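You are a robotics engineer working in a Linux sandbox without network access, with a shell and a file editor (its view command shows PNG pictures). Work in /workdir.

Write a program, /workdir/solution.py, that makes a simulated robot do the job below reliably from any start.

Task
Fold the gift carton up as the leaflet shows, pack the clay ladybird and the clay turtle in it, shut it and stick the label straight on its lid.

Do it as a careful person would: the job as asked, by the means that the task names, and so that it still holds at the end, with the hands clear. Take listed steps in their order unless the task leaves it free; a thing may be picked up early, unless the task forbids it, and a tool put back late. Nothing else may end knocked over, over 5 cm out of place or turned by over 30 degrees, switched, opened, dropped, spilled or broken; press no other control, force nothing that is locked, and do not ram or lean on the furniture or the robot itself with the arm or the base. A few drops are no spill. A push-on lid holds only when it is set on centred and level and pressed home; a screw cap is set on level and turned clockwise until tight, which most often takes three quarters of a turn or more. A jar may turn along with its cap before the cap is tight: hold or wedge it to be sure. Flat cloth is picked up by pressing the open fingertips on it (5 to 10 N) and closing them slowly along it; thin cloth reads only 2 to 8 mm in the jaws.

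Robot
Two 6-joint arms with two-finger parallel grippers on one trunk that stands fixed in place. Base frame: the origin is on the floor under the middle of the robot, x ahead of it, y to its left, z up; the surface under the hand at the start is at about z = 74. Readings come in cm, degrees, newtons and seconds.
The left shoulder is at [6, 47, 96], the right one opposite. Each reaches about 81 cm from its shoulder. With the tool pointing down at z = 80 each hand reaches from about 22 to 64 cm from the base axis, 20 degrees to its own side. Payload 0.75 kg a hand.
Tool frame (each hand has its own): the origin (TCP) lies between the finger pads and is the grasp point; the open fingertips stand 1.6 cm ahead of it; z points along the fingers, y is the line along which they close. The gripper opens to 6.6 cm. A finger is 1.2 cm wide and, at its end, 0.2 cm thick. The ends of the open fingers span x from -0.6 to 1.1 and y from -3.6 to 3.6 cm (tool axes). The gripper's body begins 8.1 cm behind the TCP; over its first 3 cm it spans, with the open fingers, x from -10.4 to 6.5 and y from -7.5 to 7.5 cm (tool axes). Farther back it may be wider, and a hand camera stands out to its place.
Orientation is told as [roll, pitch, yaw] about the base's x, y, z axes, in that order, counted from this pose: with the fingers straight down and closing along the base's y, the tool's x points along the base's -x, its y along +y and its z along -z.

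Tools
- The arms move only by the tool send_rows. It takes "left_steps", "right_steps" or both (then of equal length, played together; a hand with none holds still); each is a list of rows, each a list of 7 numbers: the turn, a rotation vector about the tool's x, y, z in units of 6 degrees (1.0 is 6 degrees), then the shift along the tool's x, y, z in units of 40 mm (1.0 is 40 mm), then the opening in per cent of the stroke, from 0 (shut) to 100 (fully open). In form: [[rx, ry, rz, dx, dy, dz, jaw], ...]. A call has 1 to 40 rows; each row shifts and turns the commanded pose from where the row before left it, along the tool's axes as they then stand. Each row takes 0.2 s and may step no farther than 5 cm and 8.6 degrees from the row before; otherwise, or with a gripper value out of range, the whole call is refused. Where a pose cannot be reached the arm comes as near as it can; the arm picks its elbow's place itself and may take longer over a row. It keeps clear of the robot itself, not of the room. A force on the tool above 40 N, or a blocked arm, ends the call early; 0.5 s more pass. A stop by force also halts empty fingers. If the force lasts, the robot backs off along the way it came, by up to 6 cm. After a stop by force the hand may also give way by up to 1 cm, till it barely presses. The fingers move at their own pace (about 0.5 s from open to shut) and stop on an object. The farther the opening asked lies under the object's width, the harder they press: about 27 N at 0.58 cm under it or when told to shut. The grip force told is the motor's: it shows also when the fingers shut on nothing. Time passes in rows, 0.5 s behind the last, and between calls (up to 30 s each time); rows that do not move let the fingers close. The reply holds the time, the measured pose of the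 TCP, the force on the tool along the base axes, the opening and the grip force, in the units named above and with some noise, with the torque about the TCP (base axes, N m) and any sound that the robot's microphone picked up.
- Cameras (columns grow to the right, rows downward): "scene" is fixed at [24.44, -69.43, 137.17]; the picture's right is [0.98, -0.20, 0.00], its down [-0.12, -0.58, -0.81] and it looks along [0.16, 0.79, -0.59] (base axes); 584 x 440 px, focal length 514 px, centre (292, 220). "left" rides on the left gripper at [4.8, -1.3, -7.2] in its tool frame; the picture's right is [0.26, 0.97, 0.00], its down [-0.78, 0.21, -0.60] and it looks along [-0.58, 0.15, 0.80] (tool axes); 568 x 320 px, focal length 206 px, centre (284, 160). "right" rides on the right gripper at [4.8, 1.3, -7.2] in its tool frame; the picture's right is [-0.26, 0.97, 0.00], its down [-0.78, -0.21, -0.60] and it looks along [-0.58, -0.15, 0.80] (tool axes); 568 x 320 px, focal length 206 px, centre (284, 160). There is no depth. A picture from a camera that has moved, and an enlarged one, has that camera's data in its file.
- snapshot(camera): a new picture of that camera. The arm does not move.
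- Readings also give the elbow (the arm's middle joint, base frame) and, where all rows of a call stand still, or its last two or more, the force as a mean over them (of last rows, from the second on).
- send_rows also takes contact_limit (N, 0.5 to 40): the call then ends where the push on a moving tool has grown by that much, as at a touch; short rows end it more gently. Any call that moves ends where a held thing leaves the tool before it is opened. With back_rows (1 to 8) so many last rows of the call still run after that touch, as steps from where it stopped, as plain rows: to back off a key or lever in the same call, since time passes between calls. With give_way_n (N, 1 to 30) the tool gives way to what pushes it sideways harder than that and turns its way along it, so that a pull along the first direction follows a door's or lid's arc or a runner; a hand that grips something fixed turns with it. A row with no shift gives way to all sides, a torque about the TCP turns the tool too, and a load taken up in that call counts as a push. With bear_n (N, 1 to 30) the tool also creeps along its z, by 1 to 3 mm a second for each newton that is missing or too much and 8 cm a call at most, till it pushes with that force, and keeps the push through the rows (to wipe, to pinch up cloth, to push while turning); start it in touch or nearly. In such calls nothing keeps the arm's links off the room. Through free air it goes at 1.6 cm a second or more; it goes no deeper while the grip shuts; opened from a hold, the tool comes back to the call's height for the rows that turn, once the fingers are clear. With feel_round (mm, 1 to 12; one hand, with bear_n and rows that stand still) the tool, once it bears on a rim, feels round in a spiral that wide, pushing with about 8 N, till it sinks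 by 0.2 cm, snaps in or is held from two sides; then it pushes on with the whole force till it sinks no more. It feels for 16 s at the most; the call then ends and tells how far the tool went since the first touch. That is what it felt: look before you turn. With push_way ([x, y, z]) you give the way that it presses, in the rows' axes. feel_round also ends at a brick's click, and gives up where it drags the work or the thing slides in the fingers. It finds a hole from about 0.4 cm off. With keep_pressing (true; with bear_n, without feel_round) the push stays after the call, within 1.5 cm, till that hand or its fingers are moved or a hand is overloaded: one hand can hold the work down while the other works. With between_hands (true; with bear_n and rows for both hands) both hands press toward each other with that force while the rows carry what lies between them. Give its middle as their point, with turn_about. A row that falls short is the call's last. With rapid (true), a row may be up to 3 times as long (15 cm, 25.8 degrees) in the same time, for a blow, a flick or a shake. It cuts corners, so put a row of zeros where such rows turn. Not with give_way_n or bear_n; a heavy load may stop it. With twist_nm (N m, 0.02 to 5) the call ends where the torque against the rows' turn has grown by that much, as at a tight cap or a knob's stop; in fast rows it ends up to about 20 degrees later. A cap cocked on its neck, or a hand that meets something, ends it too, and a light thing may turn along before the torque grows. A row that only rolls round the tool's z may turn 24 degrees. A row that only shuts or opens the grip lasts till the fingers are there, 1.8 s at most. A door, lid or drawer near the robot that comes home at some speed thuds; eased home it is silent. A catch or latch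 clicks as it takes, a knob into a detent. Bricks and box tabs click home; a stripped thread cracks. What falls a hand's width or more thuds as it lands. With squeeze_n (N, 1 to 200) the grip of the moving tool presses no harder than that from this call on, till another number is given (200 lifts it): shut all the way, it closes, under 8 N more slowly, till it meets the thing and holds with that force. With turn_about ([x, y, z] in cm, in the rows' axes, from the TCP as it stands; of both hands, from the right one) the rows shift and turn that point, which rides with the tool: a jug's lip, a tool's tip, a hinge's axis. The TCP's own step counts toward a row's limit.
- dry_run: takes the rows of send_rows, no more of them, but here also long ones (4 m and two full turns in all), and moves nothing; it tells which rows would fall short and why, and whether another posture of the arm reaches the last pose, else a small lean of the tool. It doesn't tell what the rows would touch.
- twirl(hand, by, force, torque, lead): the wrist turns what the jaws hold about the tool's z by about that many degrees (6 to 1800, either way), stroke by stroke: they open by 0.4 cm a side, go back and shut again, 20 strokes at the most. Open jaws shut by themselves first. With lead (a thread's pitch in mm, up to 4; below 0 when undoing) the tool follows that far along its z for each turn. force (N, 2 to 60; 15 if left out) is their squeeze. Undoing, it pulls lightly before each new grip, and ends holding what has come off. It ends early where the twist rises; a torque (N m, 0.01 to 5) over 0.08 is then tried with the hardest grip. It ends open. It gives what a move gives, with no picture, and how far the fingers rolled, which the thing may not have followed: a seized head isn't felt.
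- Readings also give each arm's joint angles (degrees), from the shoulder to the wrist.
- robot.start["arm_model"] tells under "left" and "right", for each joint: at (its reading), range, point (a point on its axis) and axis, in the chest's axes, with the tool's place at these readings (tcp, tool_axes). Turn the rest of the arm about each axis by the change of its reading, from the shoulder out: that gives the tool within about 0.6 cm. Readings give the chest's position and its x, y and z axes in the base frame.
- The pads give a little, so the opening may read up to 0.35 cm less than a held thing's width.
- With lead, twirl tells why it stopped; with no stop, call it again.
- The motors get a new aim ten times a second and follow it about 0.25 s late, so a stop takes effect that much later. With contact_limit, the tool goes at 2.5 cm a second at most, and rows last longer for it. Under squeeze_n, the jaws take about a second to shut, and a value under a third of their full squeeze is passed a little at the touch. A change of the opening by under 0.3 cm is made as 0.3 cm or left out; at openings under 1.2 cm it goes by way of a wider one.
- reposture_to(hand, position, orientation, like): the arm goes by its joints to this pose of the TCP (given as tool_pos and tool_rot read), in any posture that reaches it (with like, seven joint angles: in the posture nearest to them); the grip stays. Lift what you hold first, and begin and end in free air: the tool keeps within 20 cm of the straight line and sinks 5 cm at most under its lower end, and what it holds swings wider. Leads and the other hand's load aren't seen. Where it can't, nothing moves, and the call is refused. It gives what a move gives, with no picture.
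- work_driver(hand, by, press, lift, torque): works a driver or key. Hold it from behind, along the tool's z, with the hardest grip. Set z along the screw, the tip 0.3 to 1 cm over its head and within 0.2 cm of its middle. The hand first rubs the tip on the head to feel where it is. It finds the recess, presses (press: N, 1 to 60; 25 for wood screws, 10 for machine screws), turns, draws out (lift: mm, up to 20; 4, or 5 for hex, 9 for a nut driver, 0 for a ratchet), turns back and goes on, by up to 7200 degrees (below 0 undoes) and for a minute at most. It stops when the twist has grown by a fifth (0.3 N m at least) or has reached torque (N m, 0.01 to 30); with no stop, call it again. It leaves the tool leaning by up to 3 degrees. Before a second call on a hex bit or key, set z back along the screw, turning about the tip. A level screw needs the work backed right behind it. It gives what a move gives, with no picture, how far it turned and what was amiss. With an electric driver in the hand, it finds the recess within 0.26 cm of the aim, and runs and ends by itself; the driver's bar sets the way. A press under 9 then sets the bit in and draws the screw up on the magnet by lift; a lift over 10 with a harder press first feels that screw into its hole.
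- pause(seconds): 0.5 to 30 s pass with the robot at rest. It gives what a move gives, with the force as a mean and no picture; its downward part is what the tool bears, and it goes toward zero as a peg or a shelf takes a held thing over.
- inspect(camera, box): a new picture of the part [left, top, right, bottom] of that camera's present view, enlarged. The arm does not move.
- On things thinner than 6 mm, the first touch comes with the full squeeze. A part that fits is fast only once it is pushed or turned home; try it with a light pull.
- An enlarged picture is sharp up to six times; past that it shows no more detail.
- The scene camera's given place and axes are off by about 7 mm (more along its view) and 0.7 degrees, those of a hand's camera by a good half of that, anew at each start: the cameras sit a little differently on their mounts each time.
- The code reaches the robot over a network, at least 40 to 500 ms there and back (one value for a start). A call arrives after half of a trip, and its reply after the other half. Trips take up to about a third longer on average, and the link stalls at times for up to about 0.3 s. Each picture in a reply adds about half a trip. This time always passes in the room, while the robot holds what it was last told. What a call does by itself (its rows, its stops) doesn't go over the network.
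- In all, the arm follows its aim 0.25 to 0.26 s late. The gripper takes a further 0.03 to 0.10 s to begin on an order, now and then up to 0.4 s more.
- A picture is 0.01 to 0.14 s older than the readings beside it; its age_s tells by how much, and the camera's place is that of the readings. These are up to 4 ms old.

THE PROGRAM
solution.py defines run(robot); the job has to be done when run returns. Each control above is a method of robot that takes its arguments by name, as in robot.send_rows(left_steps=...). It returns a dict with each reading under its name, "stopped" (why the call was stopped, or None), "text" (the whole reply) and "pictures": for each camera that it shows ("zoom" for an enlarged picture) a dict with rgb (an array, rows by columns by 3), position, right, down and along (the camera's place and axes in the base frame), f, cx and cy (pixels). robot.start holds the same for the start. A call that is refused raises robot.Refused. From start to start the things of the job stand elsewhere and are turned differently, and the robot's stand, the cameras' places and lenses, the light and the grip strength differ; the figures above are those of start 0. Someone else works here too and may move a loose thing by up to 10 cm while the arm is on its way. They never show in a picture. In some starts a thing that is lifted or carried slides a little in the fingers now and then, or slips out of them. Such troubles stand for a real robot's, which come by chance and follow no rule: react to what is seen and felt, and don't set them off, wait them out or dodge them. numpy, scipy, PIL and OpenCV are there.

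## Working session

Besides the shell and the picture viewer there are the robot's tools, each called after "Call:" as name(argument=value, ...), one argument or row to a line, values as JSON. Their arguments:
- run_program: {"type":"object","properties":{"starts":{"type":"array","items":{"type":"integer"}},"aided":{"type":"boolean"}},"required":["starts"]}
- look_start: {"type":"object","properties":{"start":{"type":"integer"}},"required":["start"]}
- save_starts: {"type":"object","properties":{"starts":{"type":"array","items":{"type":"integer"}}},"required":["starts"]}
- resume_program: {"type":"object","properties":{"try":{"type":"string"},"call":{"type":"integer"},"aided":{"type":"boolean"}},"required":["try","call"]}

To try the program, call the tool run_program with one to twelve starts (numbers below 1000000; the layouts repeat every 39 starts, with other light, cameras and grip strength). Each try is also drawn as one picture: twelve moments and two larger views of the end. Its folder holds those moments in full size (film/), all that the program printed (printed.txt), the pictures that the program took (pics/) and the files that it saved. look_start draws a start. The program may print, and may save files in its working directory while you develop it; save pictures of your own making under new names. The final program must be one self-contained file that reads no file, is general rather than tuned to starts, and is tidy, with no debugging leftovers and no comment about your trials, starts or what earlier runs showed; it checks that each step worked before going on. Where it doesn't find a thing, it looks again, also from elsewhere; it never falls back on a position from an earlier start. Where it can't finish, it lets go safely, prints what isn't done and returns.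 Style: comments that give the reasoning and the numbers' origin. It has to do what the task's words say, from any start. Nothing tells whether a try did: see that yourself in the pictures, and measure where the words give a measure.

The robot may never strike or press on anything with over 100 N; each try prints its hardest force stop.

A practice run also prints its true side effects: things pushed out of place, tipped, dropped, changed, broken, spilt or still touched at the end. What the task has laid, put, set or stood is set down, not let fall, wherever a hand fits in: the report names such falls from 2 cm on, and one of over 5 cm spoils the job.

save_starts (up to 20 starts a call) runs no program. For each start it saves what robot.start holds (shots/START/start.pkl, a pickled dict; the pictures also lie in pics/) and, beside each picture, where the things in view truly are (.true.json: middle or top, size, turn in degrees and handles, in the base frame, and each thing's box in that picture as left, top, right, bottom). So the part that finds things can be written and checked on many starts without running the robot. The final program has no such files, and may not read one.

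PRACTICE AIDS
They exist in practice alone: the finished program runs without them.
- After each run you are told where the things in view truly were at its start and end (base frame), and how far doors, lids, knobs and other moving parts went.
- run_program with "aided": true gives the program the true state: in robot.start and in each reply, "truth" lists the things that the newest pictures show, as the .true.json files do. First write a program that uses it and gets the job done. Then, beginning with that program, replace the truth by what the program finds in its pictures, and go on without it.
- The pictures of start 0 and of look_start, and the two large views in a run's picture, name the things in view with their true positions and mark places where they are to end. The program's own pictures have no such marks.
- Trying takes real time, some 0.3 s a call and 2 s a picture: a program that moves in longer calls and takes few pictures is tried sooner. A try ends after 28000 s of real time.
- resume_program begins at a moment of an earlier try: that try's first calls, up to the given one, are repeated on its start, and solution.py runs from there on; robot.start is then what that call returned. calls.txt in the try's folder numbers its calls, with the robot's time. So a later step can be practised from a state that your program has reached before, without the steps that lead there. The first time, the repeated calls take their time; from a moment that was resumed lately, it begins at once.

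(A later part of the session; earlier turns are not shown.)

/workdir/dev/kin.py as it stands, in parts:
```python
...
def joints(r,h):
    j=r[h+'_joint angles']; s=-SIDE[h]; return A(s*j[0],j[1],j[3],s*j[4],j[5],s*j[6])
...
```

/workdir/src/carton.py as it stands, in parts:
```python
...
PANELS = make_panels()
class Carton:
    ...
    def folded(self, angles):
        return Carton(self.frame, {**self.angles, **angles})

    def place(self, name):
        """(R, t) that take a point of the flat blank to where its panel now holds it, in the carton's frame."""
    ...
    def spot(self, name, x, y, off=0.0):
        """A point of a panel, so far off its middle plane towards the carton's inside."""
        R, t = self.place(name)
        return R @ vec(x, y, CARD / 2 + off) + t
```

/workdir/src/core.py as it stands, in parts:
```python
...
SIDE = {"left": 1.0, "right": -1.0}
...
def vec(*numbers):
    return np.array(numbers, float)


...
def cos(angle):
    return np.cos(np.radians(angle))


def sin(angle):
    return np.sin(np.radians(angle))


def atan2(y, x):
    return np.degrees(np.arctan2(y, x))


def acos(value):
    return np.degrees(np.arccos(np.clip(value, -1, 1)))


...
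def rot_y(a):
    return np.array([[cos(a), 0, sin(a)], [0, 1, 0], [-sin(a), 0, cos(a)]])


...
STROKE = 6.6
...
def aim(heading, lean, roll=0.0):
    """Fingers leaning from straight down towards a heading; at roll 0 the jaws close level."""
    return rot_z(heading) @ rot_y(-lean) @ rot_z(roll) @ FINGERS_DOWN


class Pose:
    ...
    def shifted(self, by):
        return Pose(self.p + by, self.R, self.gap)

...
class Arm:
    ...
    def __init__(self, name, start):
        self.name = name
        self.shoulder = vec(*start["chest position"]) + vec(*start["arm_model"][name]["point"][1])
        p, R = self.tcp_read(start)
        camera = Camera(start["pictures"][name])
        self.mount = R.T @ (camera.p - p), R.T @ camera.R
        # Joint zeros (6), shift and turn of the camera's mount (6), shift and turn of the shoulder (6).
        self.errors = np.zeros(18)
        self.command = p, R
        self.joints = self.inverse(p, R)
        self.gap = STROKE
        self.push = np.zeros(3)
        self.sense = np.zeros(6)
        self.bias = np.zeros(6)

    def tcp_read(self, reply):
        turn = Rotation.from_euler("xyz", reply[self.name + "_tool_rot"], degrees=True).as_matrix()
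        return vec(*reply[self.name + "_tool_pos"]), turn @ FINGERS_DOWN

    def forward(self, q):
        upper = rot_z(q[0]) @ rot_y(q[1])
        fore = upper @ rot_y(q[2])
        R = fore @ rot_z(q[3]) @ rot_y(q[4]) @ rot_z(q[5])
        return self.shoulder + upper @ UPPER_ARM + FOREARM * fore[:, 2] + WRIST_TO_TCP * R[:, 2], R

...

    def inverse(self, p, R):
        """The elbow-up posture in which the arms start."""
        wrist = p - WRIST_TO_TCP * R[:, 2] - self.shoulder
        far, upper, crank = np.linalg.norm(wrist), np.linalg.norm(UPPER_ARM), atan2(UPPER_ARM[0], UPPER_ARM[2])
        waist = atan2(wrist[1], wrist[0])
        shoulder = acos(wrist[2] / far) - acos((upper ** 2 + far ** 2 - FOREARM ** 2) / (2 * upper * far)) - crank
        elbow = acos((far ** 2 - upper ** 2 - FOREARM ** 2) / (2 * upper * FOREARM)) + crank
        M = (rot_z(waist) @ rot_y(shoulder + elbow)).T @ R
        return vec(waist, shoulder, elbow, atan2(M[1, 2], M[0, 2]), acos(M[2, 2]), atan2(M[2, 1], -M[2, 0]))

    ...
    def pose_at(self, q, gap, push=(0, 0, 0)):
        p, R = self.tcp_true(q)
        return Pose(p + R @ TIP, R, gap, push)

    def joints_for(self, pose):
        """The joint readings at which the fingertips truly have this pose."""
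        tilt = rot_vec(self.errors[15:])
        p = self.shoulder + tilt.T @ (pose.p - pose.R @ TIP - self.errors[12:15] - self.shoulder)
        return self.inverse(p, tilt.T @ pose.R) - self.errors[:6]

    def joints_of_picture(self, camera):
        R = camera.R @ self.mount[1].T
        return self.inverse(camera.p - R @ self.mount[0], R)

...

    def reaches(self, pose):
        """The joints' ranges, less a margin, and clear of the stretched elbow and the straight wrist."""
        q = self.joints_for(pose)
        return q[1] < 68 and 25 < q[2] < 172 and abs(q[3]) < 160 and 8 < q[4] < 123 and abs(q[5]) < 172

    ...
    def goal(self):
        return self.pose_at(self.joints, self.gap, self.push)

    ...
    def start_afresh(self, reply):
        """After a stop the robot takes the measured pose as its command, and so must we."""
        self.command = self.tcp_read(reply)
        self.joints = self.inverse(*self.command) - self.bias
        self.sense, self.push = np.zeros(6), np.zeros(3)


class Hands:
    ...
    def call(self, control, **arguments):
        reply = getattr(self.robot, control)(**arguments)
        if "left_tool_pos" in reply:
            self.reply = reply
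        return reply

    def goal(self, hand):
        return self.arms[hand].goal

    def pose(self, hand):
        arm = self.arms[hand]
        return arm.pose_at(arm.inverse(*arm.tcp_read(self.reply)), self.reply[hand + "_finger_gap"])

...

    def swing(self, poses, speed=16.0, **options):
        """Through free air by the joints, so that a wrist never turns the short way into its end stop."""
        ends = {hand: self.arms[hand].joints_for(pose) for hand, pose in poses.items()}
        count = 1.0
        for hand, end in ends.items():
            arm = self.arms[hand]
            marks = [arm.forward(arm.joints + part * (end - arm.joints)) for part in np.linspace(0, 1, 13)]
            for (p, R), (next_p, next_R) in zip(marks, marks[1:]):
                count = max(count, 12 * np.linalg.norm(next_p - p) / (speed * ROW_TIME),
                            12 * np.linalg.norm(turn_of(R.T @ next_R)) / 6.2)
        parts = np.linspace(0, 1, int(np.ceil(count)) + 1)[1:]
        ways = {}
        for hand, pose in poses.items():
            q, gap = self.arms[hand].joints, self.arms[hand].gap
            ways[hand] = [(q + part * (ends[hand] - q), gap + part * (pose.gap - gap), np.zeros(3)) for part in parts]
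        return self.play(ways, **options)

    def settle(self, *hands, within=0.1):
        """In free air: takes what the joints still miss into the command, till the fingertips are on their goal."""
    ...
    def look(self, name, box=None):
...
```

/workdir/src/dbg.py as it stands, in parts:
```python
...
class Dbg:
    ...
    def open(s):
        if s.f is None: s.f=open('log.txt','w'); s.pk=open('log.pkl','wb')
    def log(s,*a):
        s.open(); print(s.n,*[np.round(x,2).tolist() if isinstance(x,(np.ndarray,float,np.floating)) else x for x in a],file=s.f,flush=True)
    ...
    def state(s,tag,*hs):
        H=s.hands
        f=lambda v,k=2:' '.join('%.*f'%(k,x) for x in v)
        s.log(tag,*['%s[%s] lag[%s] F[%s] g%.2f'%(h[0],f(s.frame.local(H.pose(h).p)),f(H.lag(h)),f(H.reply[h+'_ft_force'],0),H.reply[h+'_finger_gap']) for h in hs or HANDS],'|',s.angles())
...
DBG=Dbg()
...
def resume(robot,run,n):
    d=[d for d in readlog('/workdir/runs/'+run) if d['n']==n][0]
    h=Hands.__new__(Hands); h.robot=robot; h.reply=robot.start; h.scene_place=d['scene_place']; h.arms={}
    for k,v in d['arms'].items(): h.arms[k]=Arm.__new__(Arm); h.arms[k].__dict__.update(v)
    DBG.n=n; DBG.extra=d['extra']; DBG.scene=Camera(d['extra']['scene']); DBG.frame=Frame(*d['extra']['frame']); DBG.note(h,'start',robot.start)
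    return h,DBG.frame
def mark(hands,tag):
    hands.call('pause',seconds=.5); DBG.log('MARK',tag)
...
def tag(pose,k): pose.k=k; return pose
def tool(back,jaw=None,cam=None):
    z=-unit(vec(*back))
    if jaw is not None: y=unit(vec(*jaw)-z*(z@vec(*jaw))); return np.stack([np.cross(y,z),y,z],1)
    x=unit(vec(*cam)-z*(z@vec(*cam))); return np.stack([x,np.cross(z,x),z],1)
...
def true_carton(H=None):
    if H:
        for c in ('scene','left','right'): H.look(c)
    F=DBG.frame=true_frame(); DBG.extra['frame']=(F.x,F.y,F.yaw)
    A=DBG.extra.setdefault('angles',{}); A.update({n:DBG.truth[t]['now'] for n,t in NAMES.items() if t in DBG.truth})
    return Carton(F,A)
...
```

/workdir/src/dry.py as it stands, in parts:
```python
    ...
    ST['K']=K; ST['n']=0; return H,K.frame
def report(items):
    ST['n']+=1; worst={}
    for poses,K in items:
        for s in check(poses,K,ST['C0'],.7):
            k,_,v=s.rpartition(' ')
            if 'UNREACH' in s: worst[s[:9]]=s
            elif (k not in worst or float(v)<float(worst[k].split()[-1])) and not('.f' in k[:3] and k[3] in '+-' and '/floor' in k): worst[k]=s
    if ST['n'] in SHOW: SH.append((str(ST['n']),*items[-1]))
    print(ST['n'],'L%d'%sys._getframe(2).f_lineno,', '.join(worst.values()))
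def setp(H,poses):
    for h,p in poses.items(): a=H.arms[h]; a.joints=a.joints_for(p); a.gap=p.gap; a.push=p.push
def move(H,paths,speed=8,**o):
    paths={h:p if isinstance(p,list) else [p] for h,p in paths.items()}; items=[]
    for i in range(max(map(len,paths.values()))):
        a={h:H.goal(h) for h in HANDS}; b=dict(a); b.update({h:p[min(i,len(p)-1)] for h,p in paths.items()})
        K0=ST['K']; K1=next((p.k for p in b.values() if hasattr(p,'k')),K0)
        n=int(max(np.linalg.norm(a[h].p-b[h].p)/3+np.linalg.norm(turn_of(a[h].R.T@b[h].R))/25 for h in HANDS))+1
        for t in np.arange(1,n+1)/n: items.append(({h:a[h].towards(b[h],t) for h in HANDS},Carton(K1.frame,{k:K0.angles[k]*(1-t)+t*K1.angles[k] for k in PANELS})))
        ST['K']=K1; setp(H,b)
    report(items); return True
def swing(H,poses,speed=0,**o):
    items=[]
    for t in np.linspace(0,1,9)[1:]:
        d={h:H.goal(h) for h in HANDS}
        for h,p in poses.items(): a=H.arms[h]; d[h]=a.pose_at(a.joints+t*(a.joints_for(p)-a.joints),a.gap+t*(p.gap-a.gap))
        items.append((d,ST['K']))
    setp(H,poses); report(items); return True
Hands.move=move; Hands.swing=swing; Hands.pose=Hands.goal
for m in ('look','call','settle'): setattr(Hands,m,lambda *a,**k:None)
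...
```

```bash
cd /workdir
python3 - <<'E'
s=open('src/core.py').read()
s=s.replace('''        self.joints = self.inverse(p, R)
        self.gap = STROKE''','''        self.joints = self.joints_read(start)
        self.gap = STROKE''')
s=s.replace('''    def forward(self, q):''','''    def joints_read(self, reply):
        """Taken from the pose, which is read more finely than the joints are."""
        return self.inverse(*self.tcp_read(reply), reply[self.name + "_joint angles"][5] < 0)

    def forward(self, q):''')
s=s.replace('''    def inverse(self, p, R):
        """The elbow-up posture in which the arms start."""''','''    def inverse(self, p, R, cocked):
        """The elbow-up posture. The wrist bends down as at the start, or is cocked up for a hand that lies flat."""''')
s=s.replace('''        return vec(waist, shoulder, elbow, atan2(M[1, 2], M[0, 2]), acos(M[2, 2]), atan2(M[2, 1], -M[2, 0]))''','''        s = -1 if cocked else 1
        return vec(waist, shoulder, elbow,
                   atan2(s * M[1, 2], s * M[0, 2]), s * acos(M[2, 2]), atan2(s * M[2, 1], -s * M[2, 0]))''')
s=s.replace('''    def joints_for(self, pose):
        """The joint readings at which the fingertips truly have this pose."""''','''    def joints_for(self, pose, cocked=None):
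        """The joint readings at which the fingertips truly have this pose; the wrist stays as it is unless told."""
        cocked = self.joints[4] < 0 if cocked is None else cocked''')
s=s.replace("tilt.T @ pose.R) - self.errors[:6]","tilt.T @ pose.R, cocked) - self.errors[:6]")
s=s.replace("return self.inverse(camera.p - R @ self.mount[0], R)","return self.inverse(camera.p - R @ self.mount[0], R, self.joints[4] < 0)")
s=s.replace('''    def reaches(self, pose):''','''    def reaches(self, pose, cocked=None):''').replace('''        q = self.joints_for(pose)
        return q[1] < 68 and 25 < q[2] < 172 and abs(q[3]) < 160 and 8 < q[4] < 123 and abs(q[5]) < 172''','''        q = self.joints_for(pose, cocked)
        return q[1] < 68 and 25 < q[2] < 172 and abs(q[3]) < 160 and -102 < q[4] < 123 and abs(q[4]) > 8 \\
            and abs(q[5]) < 172''')
s=s.replace("self.joints = self.inverse(*self.command) - self.bias","self.joints = self.joints_read(reply) - self.bias")
s=s.replace("arm.inverse(*arm.tcp_read(self.reply))","arm.joints_read(self.reply)")
s=s.replace('''    def swing(self, poses, speed=16.0, **options):''','''    def swing(self, poses, speed=16.0, cocked=(), **options):''').replace("ends = {hand: self.arms[hand].joints_for(pose) for","ends = {hand: self.arms[hand].joints_for(pose, hand in cocked) for")
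open('src/core.py','w').write(s)
s=open('src/dry.py').read()
s=s.replace("def swing(H,poses,speed=0,**o):\n    items=[]","def swing(H,poses,speed=0,cocked=(),**o):\n    items=[]; E={h:H.arms[h].joints_for(p,h in cocked) for h,p in poses.items()}")
s=s.replace("d[h]=a.pose_at(a.joints+t*(a.joints_for(p)-a.joints),a.gap+t*(p.gap-a.gap))","q=a.joints+t*(E[h]-a.joints); d[h]=a.pose_at(q,a.gap+t*(p.gap-a.gap)); d[h].c=q[4]<0; d[h].free=t<1")
s=s.replace("    setp(H,poses); report(items); return True\nHands","    for h in E: H.arms[h].joints=E[h]\n    setp(H,poses); report(items,H); return True\nHands")
s=s.replace("report(items); return True","report(items,H); return True").replace("def report(items):\n    ST['n']+=1; worst={}\n    for poses,K in items:","""def report(items,H):
    ST['n']+=1; worst={}
    for poses,K in items:
        for h,p in poses.items():
            ARMS[h].joints=H.arms[h].joints.copy(); ARMS[h].joints[4]=-1 if getattr(p,'c',H.arms[h].joints[4]<0) else 1
            q=ARMS[h].joints_for(p)
            if h in ST and abs(q-ST[h]).max()>80: worst[h+'J']='%s JUMP %s'%(h[0],np.round(q))
            ST[h]=q""")
s=s.replace("if 'UNREACH' in s: worst[s[:9]]=s","if 'UNREACH' in s:\n                if not getattr(poses['left' if s[0]=='l' else 'right'],'free',0): worst[s[:9]]=s")
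s=s.replace("and not('.f' in k[:3] and k[3] in '+-' and '/floor' in k)","and not('.f' in k[:3] and k[3] in '+-' and ('/floor' in k or (float(v)>-.25 and k.split('/')[1] in PANELS)))")
open('src/dry.py','w').write(s)
E
cat > src/x7.py <<'E'
def grip(K,hand,wall,gap=0,out=0,psi=28,tilt=0,lift=(0,0,0),push=(0,0,0)):
    s=SIDE[hand]; d=PANELS[wall].out; Rw,_=K.place(wall); u=Rw@d
    b=cos(psi)*vec(0,s,0)+sin(psi)*u; p=K.spot(wall,d[0]*8.8,s*6.0)+out*vec(0,s,0)
    T=rot_y(tilt); piv=vec(4.9,0,.15)
    return tag(K.frame.pose(T@(p-piv)+piv+lift,T@tool(b,cam=-u),gap,push),K)
def run(robot):
    H,F=resume(robot,'020_start3',55); K=true_carton(H); F=K.frame
    H.call('pause',seconds=5)
    g=H.goal('right'); k=K.folded({'back':38})
    H.move({'right':[tag(g.shifted((1.5,0,-1.5)),k),g.shifted((.5,-6,-1.5)),g.shifted((-1,-7,6))]},speed=5); DBG.state('out','right')
    k2=K.folded({'back':60})
    a=grip(k2,'right','back',6.6,7.5)
    H.swing({'right':a.shifted((0,0,6))},cocked=['right']); DBG.log(H.reply['right_joint angles'],H.arms['right'].joints)
    H.move({'right':tag(a,k)}); H.settle('right'); H.move({'right':tag(grip(k2,'right','back',6.6),k)},speed=5); DBG.state('in','right'); H.look('right')
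    H.move({'right':grip(k2,'right','back')},speed=2,hold=2); DBG.state('gripped','right')
    H.move({'left':H.goal('left').shifted((0,0,3))}); H.swing({'left':F.pose((-6,20,14),aim(-60,50,0),6.6)},cocked=['left']); mark(H,'gripped')
    for a in (80,100,120):
        H.move({'right':grip(K.folded({'back':a}),'right','back')},speed=3); DBG.state('w%d'%a,'right')
    H.call('pause',seconds=8); true_carton(H)
    K=K.folded({'back':70}); L=vec(3,0,6)
    H.move({'right':[grip(K.folded({'back':95}),'right','back'),grip(K,'right','back'),grip(K,'right','back',lift=(0,0,3)),grip(K,'right','back',lift=L,tilt=20)]},speed=4); DBG.state('lifted','right')
    H.swing({'left':grip(K,'left','front',6.6,8,lift=L,tilt=17)},cocked=['left']); H.settle('left'); H.look('left')
    H.move({'left':grip(K,'left','front',6.6,0,lift=L,tilt=17)},speed=5); H.look('left'); H.look('scene')
    H.move({'left':grip(K,'left','front',0,0,lift=L,tilt=17)},speed=2,hold=2); DBG.state('both'); mark(H,'both')
    now=[70,0,17]
    def to(*new,lift=L):
        S=np.linspace(now,new,7)[1:]; now[:]=new
        H.move({h:[grip(K.folded({'back':b,'front':f}),h,w,lift=lift,tilt=t) for b,f,t in S] for h,w in (('left','front'),('right','back'))},speed=4); DBG.state(str(new))
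    to(70,60,0); to(70,150,0); H.call('pause',seconds=10); true_carton(H); DBG.frame=F
    to(70,75,0); to(150,75,0); H.call('pause',seconds=10); true_carton(H); DBG.frame=F
    to(88,88,0); to(88,88,0,lift=(3,0,0)); K=K.folded({'back':88,'front':88})
    H.move({h:[grip(K,h,w,5,lift=(3,0,0)),grip(K,h,w,5,8,lift=(3,0,0))] for h,w in (('left','front'),('right','back'))},speed=4); true_carton(H); DBG.state('free')
E
python3 src/dry.py x7.py 0
```

```text
1 L10 r.rail/right inner 0.5, r.wrist/label 0.6
2 L13 r.rail/label -0.9, r.f+/feeder -4.0, r.f+/label -0.1, r.rail/feeder -2.1, r.cam/feeder 0.5, r.d405/label 0.5, r.f-/feeder -3.9, r.f-/label 0.3, r.d405/feeder 0.6
3 L14 r.wrist/feeder -1.5, r.wrist/label 0.4
4 L14 r.wrist/feeder -0.7, r.f-/right wing -0.6, r.rail/right wing 0.6
5 L15 r.f+/right back ear -0.8, r.rail/right wing 0.6
6 L16 r.f+/right back ear -0.8, r.rail/right wing 0.6
7 L16 r.f+/right back ear -0.8, r.rail/right wing 0.6
8 L18 r.f+/right back ear -0.8, r.rail/right wing 0.6
9 L18 r.f+/right back ear -0.8, r.rail/right wing 0.6
10 L18 r.f+/right back ear -0.8, r.rail/right wing 0.6
11 L21 r.f+/right back ear -0.8, r.rail/right wing 0.6, r.f-/back -0.6, r.f-/lid -0.5, r.f-/right back ear -0.5, r.f-/right wing -1.0, r.f+/lid -0.3, r.f+/right wing -1.2
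12 L22 l.rail/stand -1.0, l.f-/stand 0.4
13 L23 l.rail/stand 0.2
14 L24 l.rail/stand 0.2
15 L28 l.rail/stand -0.5, r.f+/right wing -1.3, r.f+/lid -0.3
16 L28 r.f+/lid -0.3, r.f+/right wing -0.8, l.rail/left wing 0.6
17 L28 l.rail/left wing 0.6, r.f+/lid -0.3, r.f+/right wing -0.8
18 L28 r.f+/right wing -0.4, l.f+/lid -0.4, l.f+/left wing -0.9, r.rail/right wing 0.7
19 L28 r.rail/right wing 0.7, l.f-/lid -0.3, l.f-/left wing -0.9, l.f+/left wing -1.2
20 L28 l.rail/left wing 0.6, r.rail/right wing 0.7
21 L32 l.f-/front -0.6, l.f-/left front ear -0.6, l.rail/left wing 0.6, r.f+/back -0.6, r.f+/lid -0.4, r.f+/right back ear -0.7, r.f+/right wing -0.6, r.rail/right wing 0.7, r.wrist/feeder -0.0
```

```bash
cd /workdir; ls; ls src runs
```

```text
__pycache__
dev
pics
runs
shots
solution.py
src
start0
runs:
003_start8
004_start8
005_start8
006_start14
007_start22
007_start3
008_start3
009_start3
010_start3
011_start3
012_start3
013_start3
014_start3
015_start3
016_start3
017_start3
018_start3
019_start3
020_start3
021_start3
022_start3

src:
build.sh
carton.py
core.py
dbg.py
dry.py
env.py
geo.py
parts.txt
see.py
x1.py
x2.py
x3.py
x4.py
x5.py
x5_wedge.py
x6.py
x7.py
```

```bash
cd /workdir/src; cat core.py
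```

```text
import cv2
import numpy as np
from scipy import ndimage
from scipy.optimize import least_squares
from scipy.spatial.transform import Rotation

# Lengths are in cm and angles in degrees throughout.
HANDS = ("left", "right")
SIDE = {"left": 1.0, "right": -1.0}
OTHER = {"left": "right", "right": "left"}


class Failed(Exception):
    """A step did not work and there is no safe way to go on with it."""


def vec(*numbers):
    return np.array(numbers, float)


def unit(v):
    return v / np.linalg.norm(v)


def cos(angle):
    return np.cos(np.radians(angle))


def sin(angle):
    return np.sin(np.radians(angle))


def atan2(y, x):
    return np.degrees(np.arctan2(y, x))


def acos(value):
    return np.degrees(np.arccos(np.clip(value, -1, 1)))


def rot_x(a):
    return np.array([[1, 0, 0], [0, cos(a), -sin(a)], [0, sin(a), cos(a)]])


def rot_y(a):
    return np.array([[cos(a), 0, sin(a)], [0, 1, 0], [-sin(a), 0, cos(a)]])


def rot_z(a):
    return np.array([[cos(a), -sin(a), 0], [sin(a), cos(a), 0], [0, 0, 1]])


def rot_vec(v):
    return Rotation.from_rotvec(v, degrees=True).as_matrix()


def turn_of(R):
    return Rotation.from_matrix(R).as_rotvec(degrees=True)


UP = vec(0, 0, 1)

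# ---------------------------------------------------------------------------------------------
# The arms
# ---------------------------------------------------------------------------------------------

FINGERS_DOWN = np.diag([-1.0, 1.0, -1.0])
# Link lengths as robot.start["arm_model"] gives them.
UPPER_ARM = vec(5.955, 0, 30.0)
FOREARM = 30.0
WRIST_TO_TCP = 19.97
# The middle of the fingers' 1 cm wide end in the tool frame. All poses below are poses of this point.
TIP = vec(0.3, 0, 1.6)
STROKE = 6.6
ROW_TIME = 0.2
# How far each joint stays behind its command through friction, measured on moves in free air.
DEAD_BAND = vec(0.15, 0.57, 0.33, 0.28, 0.19, 0.10)
# The joints' stiffness in N m per radian. The waist and the rolling joints are by far the softest, so a plain
# command into a thing makes the fingers skid sideways; a push is therefore worked out joint by joint.
STIFFNESS = vec(43, 265, 227, 10, 37, 10)


def aim(heading, lean, roll=0.0):
    """Fingers leaning from straight down towards a heading; at roll 0 the jaws close level."""
    return rot_z(heading) @ rot_y(-lean) @ rot_z(roll) @ FINGERS_DOWN


class Pose:
    """Where the fingertips are, how the tool is turned, how far the jaws are open, and the push (N) they give."""

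    def __init__(self, p, R, gap=0.0, push=(0, 0, 0)):
        self.p, self.R, self.gap, self.push = np.array(p, float), R, gap, np.array(push, float)

    def shifted(self, by):
        return Pose(self.p + by, self.R, self.gap)

    def opened(self, gap):
        return Pose(self.p, self.R, gap)

    def towards(self, other, part):
        return Pose(self.p + part * (other.p - self.p), self.R @ rot_vec(part * turn_of(self.R.T @ other.R)),
                    self.gap + part * (other.gap - self.gap), self.push + part * (other.push - self.push))

    def rows_to(self, other, speed):
        """A row may go 5 cm and 8.6 degrees; a sideways newton winds the command up by about 1 cm and 2 degrees."""
        push = np.linalg.norm((other.push - self.push) * vec(1, 1, 0.25))
        return int(np.ceil(max(np.linalg.norm(other.p - self.p) / (speed * ROW_TIME),
                               (np.linalg.norm(turn_of(self.R.T @ other.R)) + 2.5 * push) / 6.0,
                               abs(other.gap - self.gap) / (2 * speed * ROW_TIME), 1) - 0.05))


class Arm:
    """One arm: its kinematics, the errors of its readings, and the command that it was last given."""

    def __init__(self, name, start):
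        self.name = name
        self.shoulder = vec(*start["chest position"]) + vec(*start["arm_model"][name]["point"][1])
        p, R = self.tcp_read(start)
        camera = Camera(start["pictures"][name])
        self.mount = R.T @ (camera.p - p), R.T @ camera.R
        # Joint zeros (6), shift and turn of the camera's mount (6), shift and turn of the shoulder (6).
        self.errors = np.zeros(18)
        self.command = p, R
        self.joints = self.joints_read(start)
        self.gap = STROKE
        self.push = np.zeros(3)
        self.sense = np.zeros(6)
        self.bias = np.zeros(6)

    def tcp_read(self, reply):
        turn = Rotation.from_euler("xyz", reply[self.name + "_tool_rot"], degrees=True).as_matrix()
        return vec(*reply[self.name + "_tool_pos"]), turn @ FINGERS_DOWN

    def joints_read(self, reply):
        """Taken from the pose, which is read more finely than the joints are."""
        return self.inverse(*self.tcp_read(reply), reply[self.name + "_joint angles"][5] < 0)

    def forward(self, q):
        upper = rot_z(q[0]) @ rot_y(q[1])
        fore = upper @ rot_y(q[2])
        R = fore @ rot_z(q[3]) @ rot_y(q[4]) @ rot_z(q[5])
        return self.shoulder + upper @ UPPER_ARM + FOREARM * fore[:, 2] + WRIST_TO_TCP * R[:, 2], R

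    def wind_up(self, q, push):
        """How far each joint must be commanded past its place for the fingertips to give this push."""
        upper = rot_z(q[0]) @ rot_y(q[1])
        fore = upper @ rot_y(q[2])
        elbow = self.shoulder + upper @ UPPER_ARM
        wrist = elbow + FOREARM * fore[:, 2]
        p, R = self.forward(q)
        axes = np.array([UP, upper[:, 1], upper[:, 1], fore[:, 2], (fore @ rot_z(q[3]))[:, 1], R[:, 2]])
        levers = (p + R @ TIP - np.array([self.shoulder, self.shoulder, elbow, wrist, wrist, wrist])) / 100
        return np.degrees(np.cross(axes, levers) @ push / STIFFNESS)

    def inverse(self, p, R, cocked):
        """The elbow-up posture. The wrist bends down as at the start, or is cocked up for a hand that lies flat."""
        wrist = p - WRIST_TO_TCP * R[:, 2] - self.shoulder
        far, upper, crank = np.linalg.norm(wrist), np.linalg.norm(UPPER_ARM), atan2(UPPER_ARM[0], UPPER_ARM[2])
        waist = atan2(wrist[1], wrist[0])
        shoulder = acos(wrist[2] / far) - acos((upper ** 2 + far ** 2 - FOREARM ** 2) / (2 * upper * far)) - crank
        elbow = acos((far ** 2 - upper ** 2 - FOREARM ** 2) / (2 * upper * FOREARM)) + crank
        M = (rot_z(waist) @ rot_y(shoulder + elbow)).T @ R
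        s = -1 if cocked else 1
        return vec(waist, shoulder, elbow,
                   atan2(s * M[1, 2], s * M[0, 2]), s * acos(M[2, 2]), atan2(s * M[2, 1], -s * M[2, 0]))

    def tcp_true(self, q, errors=None):
        e = self.errors if errors is None else errors
        p, R = self.forward(q + e[:6])
        tilt = rot_vec(e[15:])
        return self.shoulder + tilt @ (p - self.shoulder) + e[12:15], tilt @ R

    def pose_at(self, q, gap, push=(0, 0, 0)):
        p, R = self.tcp_true(q)
        return Pose(p + R @ TIP, R, gap, push)

    def joints_for(self, pose, cocked=None):
        """The joint readings at which the fingertips truly have this pose; the wrist stays as it is unless told."""
        cocked = self.joints[4] < 0 if cocked is None else cocked
        tilt = rot_vec(self.errors[15:])
        p = self.shoulder + tilt.T @ (pose.p - pose.R @ TIP - self.errors[12:15] - self.shoulder)
        return self.inverse(p, tilt.T @ pose.R, cocked) - self.errors[:6]

    def joints_of_picture(self, camera):
        R = camera.R @ self.mount[1].T
        return self.inverse(camera.p - R @ self.mount[0], R, self.joints[4] < 0)

    def camera_at(self, q, errors=None):
        e = self.errors if errors is None else errors
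        p, R = self.tcp_true(q, e)
        return p + R @ (self.mount[0] + e[6:9]), R @ rot_vec(e[9:12]) @ self.mount[1]

    def heading_to(self, p):
        return atan2(p[1] - self.shoulder[1], p[0] - self.shoulder[0])

    def reaches(self, pose, cocked=None):
        """The joints' ranges, less a margin, and clear of the stretched elbow and the straight wrist."""
        q = self.joints_for(pose, cocked)
        return q[1] < 68 and 25 < q[2] < 172 and abs(q[3]) < 160 and -102 < q[4] < 123 and abs(q[4]) > 8 \
            and abs(q[5]) < 172

    @property
    def goal(self):
        return self.pose_at(self.joints, self.gap, self.push)

    def rows_for(self, way):
        """Rows for a list of (joints, gap, push). Each joint is led by its dead band in the sense that it moves."""
        rows = []
        for q, gap, push in way:
            self.sense = np.clip(self.sense + (q - self.joints) / 0.08, -1, 1)
            p, R = self.forward(q + DEAD_BAND * self.sense + self.bias + self.wind_up(q, push))
            last_p, last_R = self.command
            rows.append([*(turn_of(last_R.T @ R) / 6), *(last_R.T @ (p - last_p) / 4),
                         np.clip(100 * gap / STROKE, 0, 100)])
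            self.command, self.joints, self.gap, self.push = (p, R), q, gap, push
        return [[float(number) for number in row] for row in rows]

    def start_afresh(self, reply):
        """After a stop the robot takes the measured pose as its command, and so must we."""
        self.command = self.tcp_read(reply)
        self.joints = self.joints_read(reply) - self.bias
        self.sense, self.push = np.zeros(6), np.zeros(3)


class Hands:
    """Moves both arms in true coordinates and takes pictures whose camera places are corrected."""

    def __init__(self, robot):
        self.robot = robot
        self.reply = robot.start
        self.arms = {name: Arm(name, robot.start) for name in HANDS}
        self.scene_place = None

    def call(self, control, **arguments):
        reply = getattr(self.robot, control)(**arguments)
        if "left_tool_pos" in reply:
            self.reply = reply
        return reply

    def goal(self, hand):
        return self.arms[hand].goal

    def pose(self, hand):
        arm = self.arms[hand]
        return arm.pose_at(arm.joints_read(self.reply), self.reply[hand + "_finger_gap"])

    def lag(self, hand):
        """How far the fingertips are held off their goal: the arm is soft, so this is our sense of touch."""
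        return self.pose(hand).p - self.goal(hand).p

    def play(self, ways, hold=0, **options):
        """Plays lists of (joints, gap, push), row by row. False if the robot cut the move short."""
        ways = {hand: way + way[-1:] * hold for hand, way in ways.items()}
        for first in range(0, len(next(iter(ways.values()))), 40):
            rows = {hand + "_steps": self.arms[hand].rows_for(way[first:first + 40]) for hand, way in ways.items()}
            reply = self.call("send_rows", **rows, **options)
            if reply["stopped"] or "out of reach" in reply["text"]:
                for hand in ways:
                    self.arms[hand].start_afresh(reply)
                return False
        return True

    def move(self, paths, speed=8.0, **options):
        """Straight lines through the poses {hand: pose or list}; the hands pass their n-th poses together."""
        paths = {hand: path if isinstance(path, list) else [path] for hand, path in paths.items()}
        here = {hand: self.goal(hand) for hand in paths}
        ways = {hand: [] for hand in paths}
        for index in range(max(len(path) for path in paths.values())):
            there = {hand: path[min(index, len(path) - 1)] for hand, path in paths.items()}
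            count = max(here[hand].rows_to(there[hand], speed) for hand in paths)
            for hand in paths:
                between = [here[hand].towards(there[hand], (k + 1) / count) for k in range(count)]
                ways[hand] += [(self.arms[hand].joints_for(pose), pose.gap, pose.push) for pose in between]
            here = there
        return self.play(ways, **options)

    def swing(self, poses, speed=16.0, cocked=(), **options):
        """Through free air by the joints, so that a wrist never turns the short way into its end stop."""
        ends = {hand: self.arms[hand].joints_for(pose, hand in cocked) for hand, pose in poses.items()}
        count = 1.0
        for hand, end in ends.items():
            arm = self.arms[hand]
            marks = [arm.forward(arm.joints + part * (end - arm.joints)) for part in np.linspace(0, 1, 13)]
            for (p, R), (next_p, next_R) in zip(marks, marks[1:]):
                count = max(count, 12 * np.linalg.norm(next_p - p) / (speed * ROW_TIME),
                            12 * np.linalg.norm(turn_of(R.T @ next_R)) / 6.2)
        parts = np.linspace(0, 1, int(np.ceil(count)) + 1)[1:]
        ways = {}
        for hand, pose in poses.items():
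            q, gap = self.arms[hand].joints, self.arms[hand].gap
            ways[hand] = [(q + part * (ends[hand] - q), gap + part * (pose.gap - gap), np.zeros(3)) for part in parts]
        return self.play(ways, **options)

    def settle(self, *hands, within=0.1):
        """In free air: takes what the joints still miss into the command, till the fingertips are on their goal."""
        for _ in range(3):
            off = [hand for hand in hands if np.linalg.norm(self.lag(hand)) > within]
            if not off:
                return
            for hand in off:
                arm = self.arms[hand]
                miss = arm.joints - arm.joints_read(self.reply)
                arm.bias = np.clip(arm.bias + 0.8 * miss, -2, 2)
                arm.sense = np.where(abs(miss) > 0.1, np.sign(miss), arm.sense)
            self.move({hand: self.goal(hand) for hand in off})

    def look(self, name, box=None):
        if box is None:
            camera = Camera(self.call("snapshot", camera=name)["pictures"][name])
        else:
            camera = Camera(self.call("inspect", camera=name, box=[int(b) for b in box])["pictures"]["zoom"])
        if name in self.arms:
            camera.joints = self.arms[name].joints_of_picture(camera)
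            camera.p, camera.R = self.arms[name].camera_at(camera.joints)
        elif self.scene_place is not None:
            camera.p, camera.R = self.scene_place
        return camera
```

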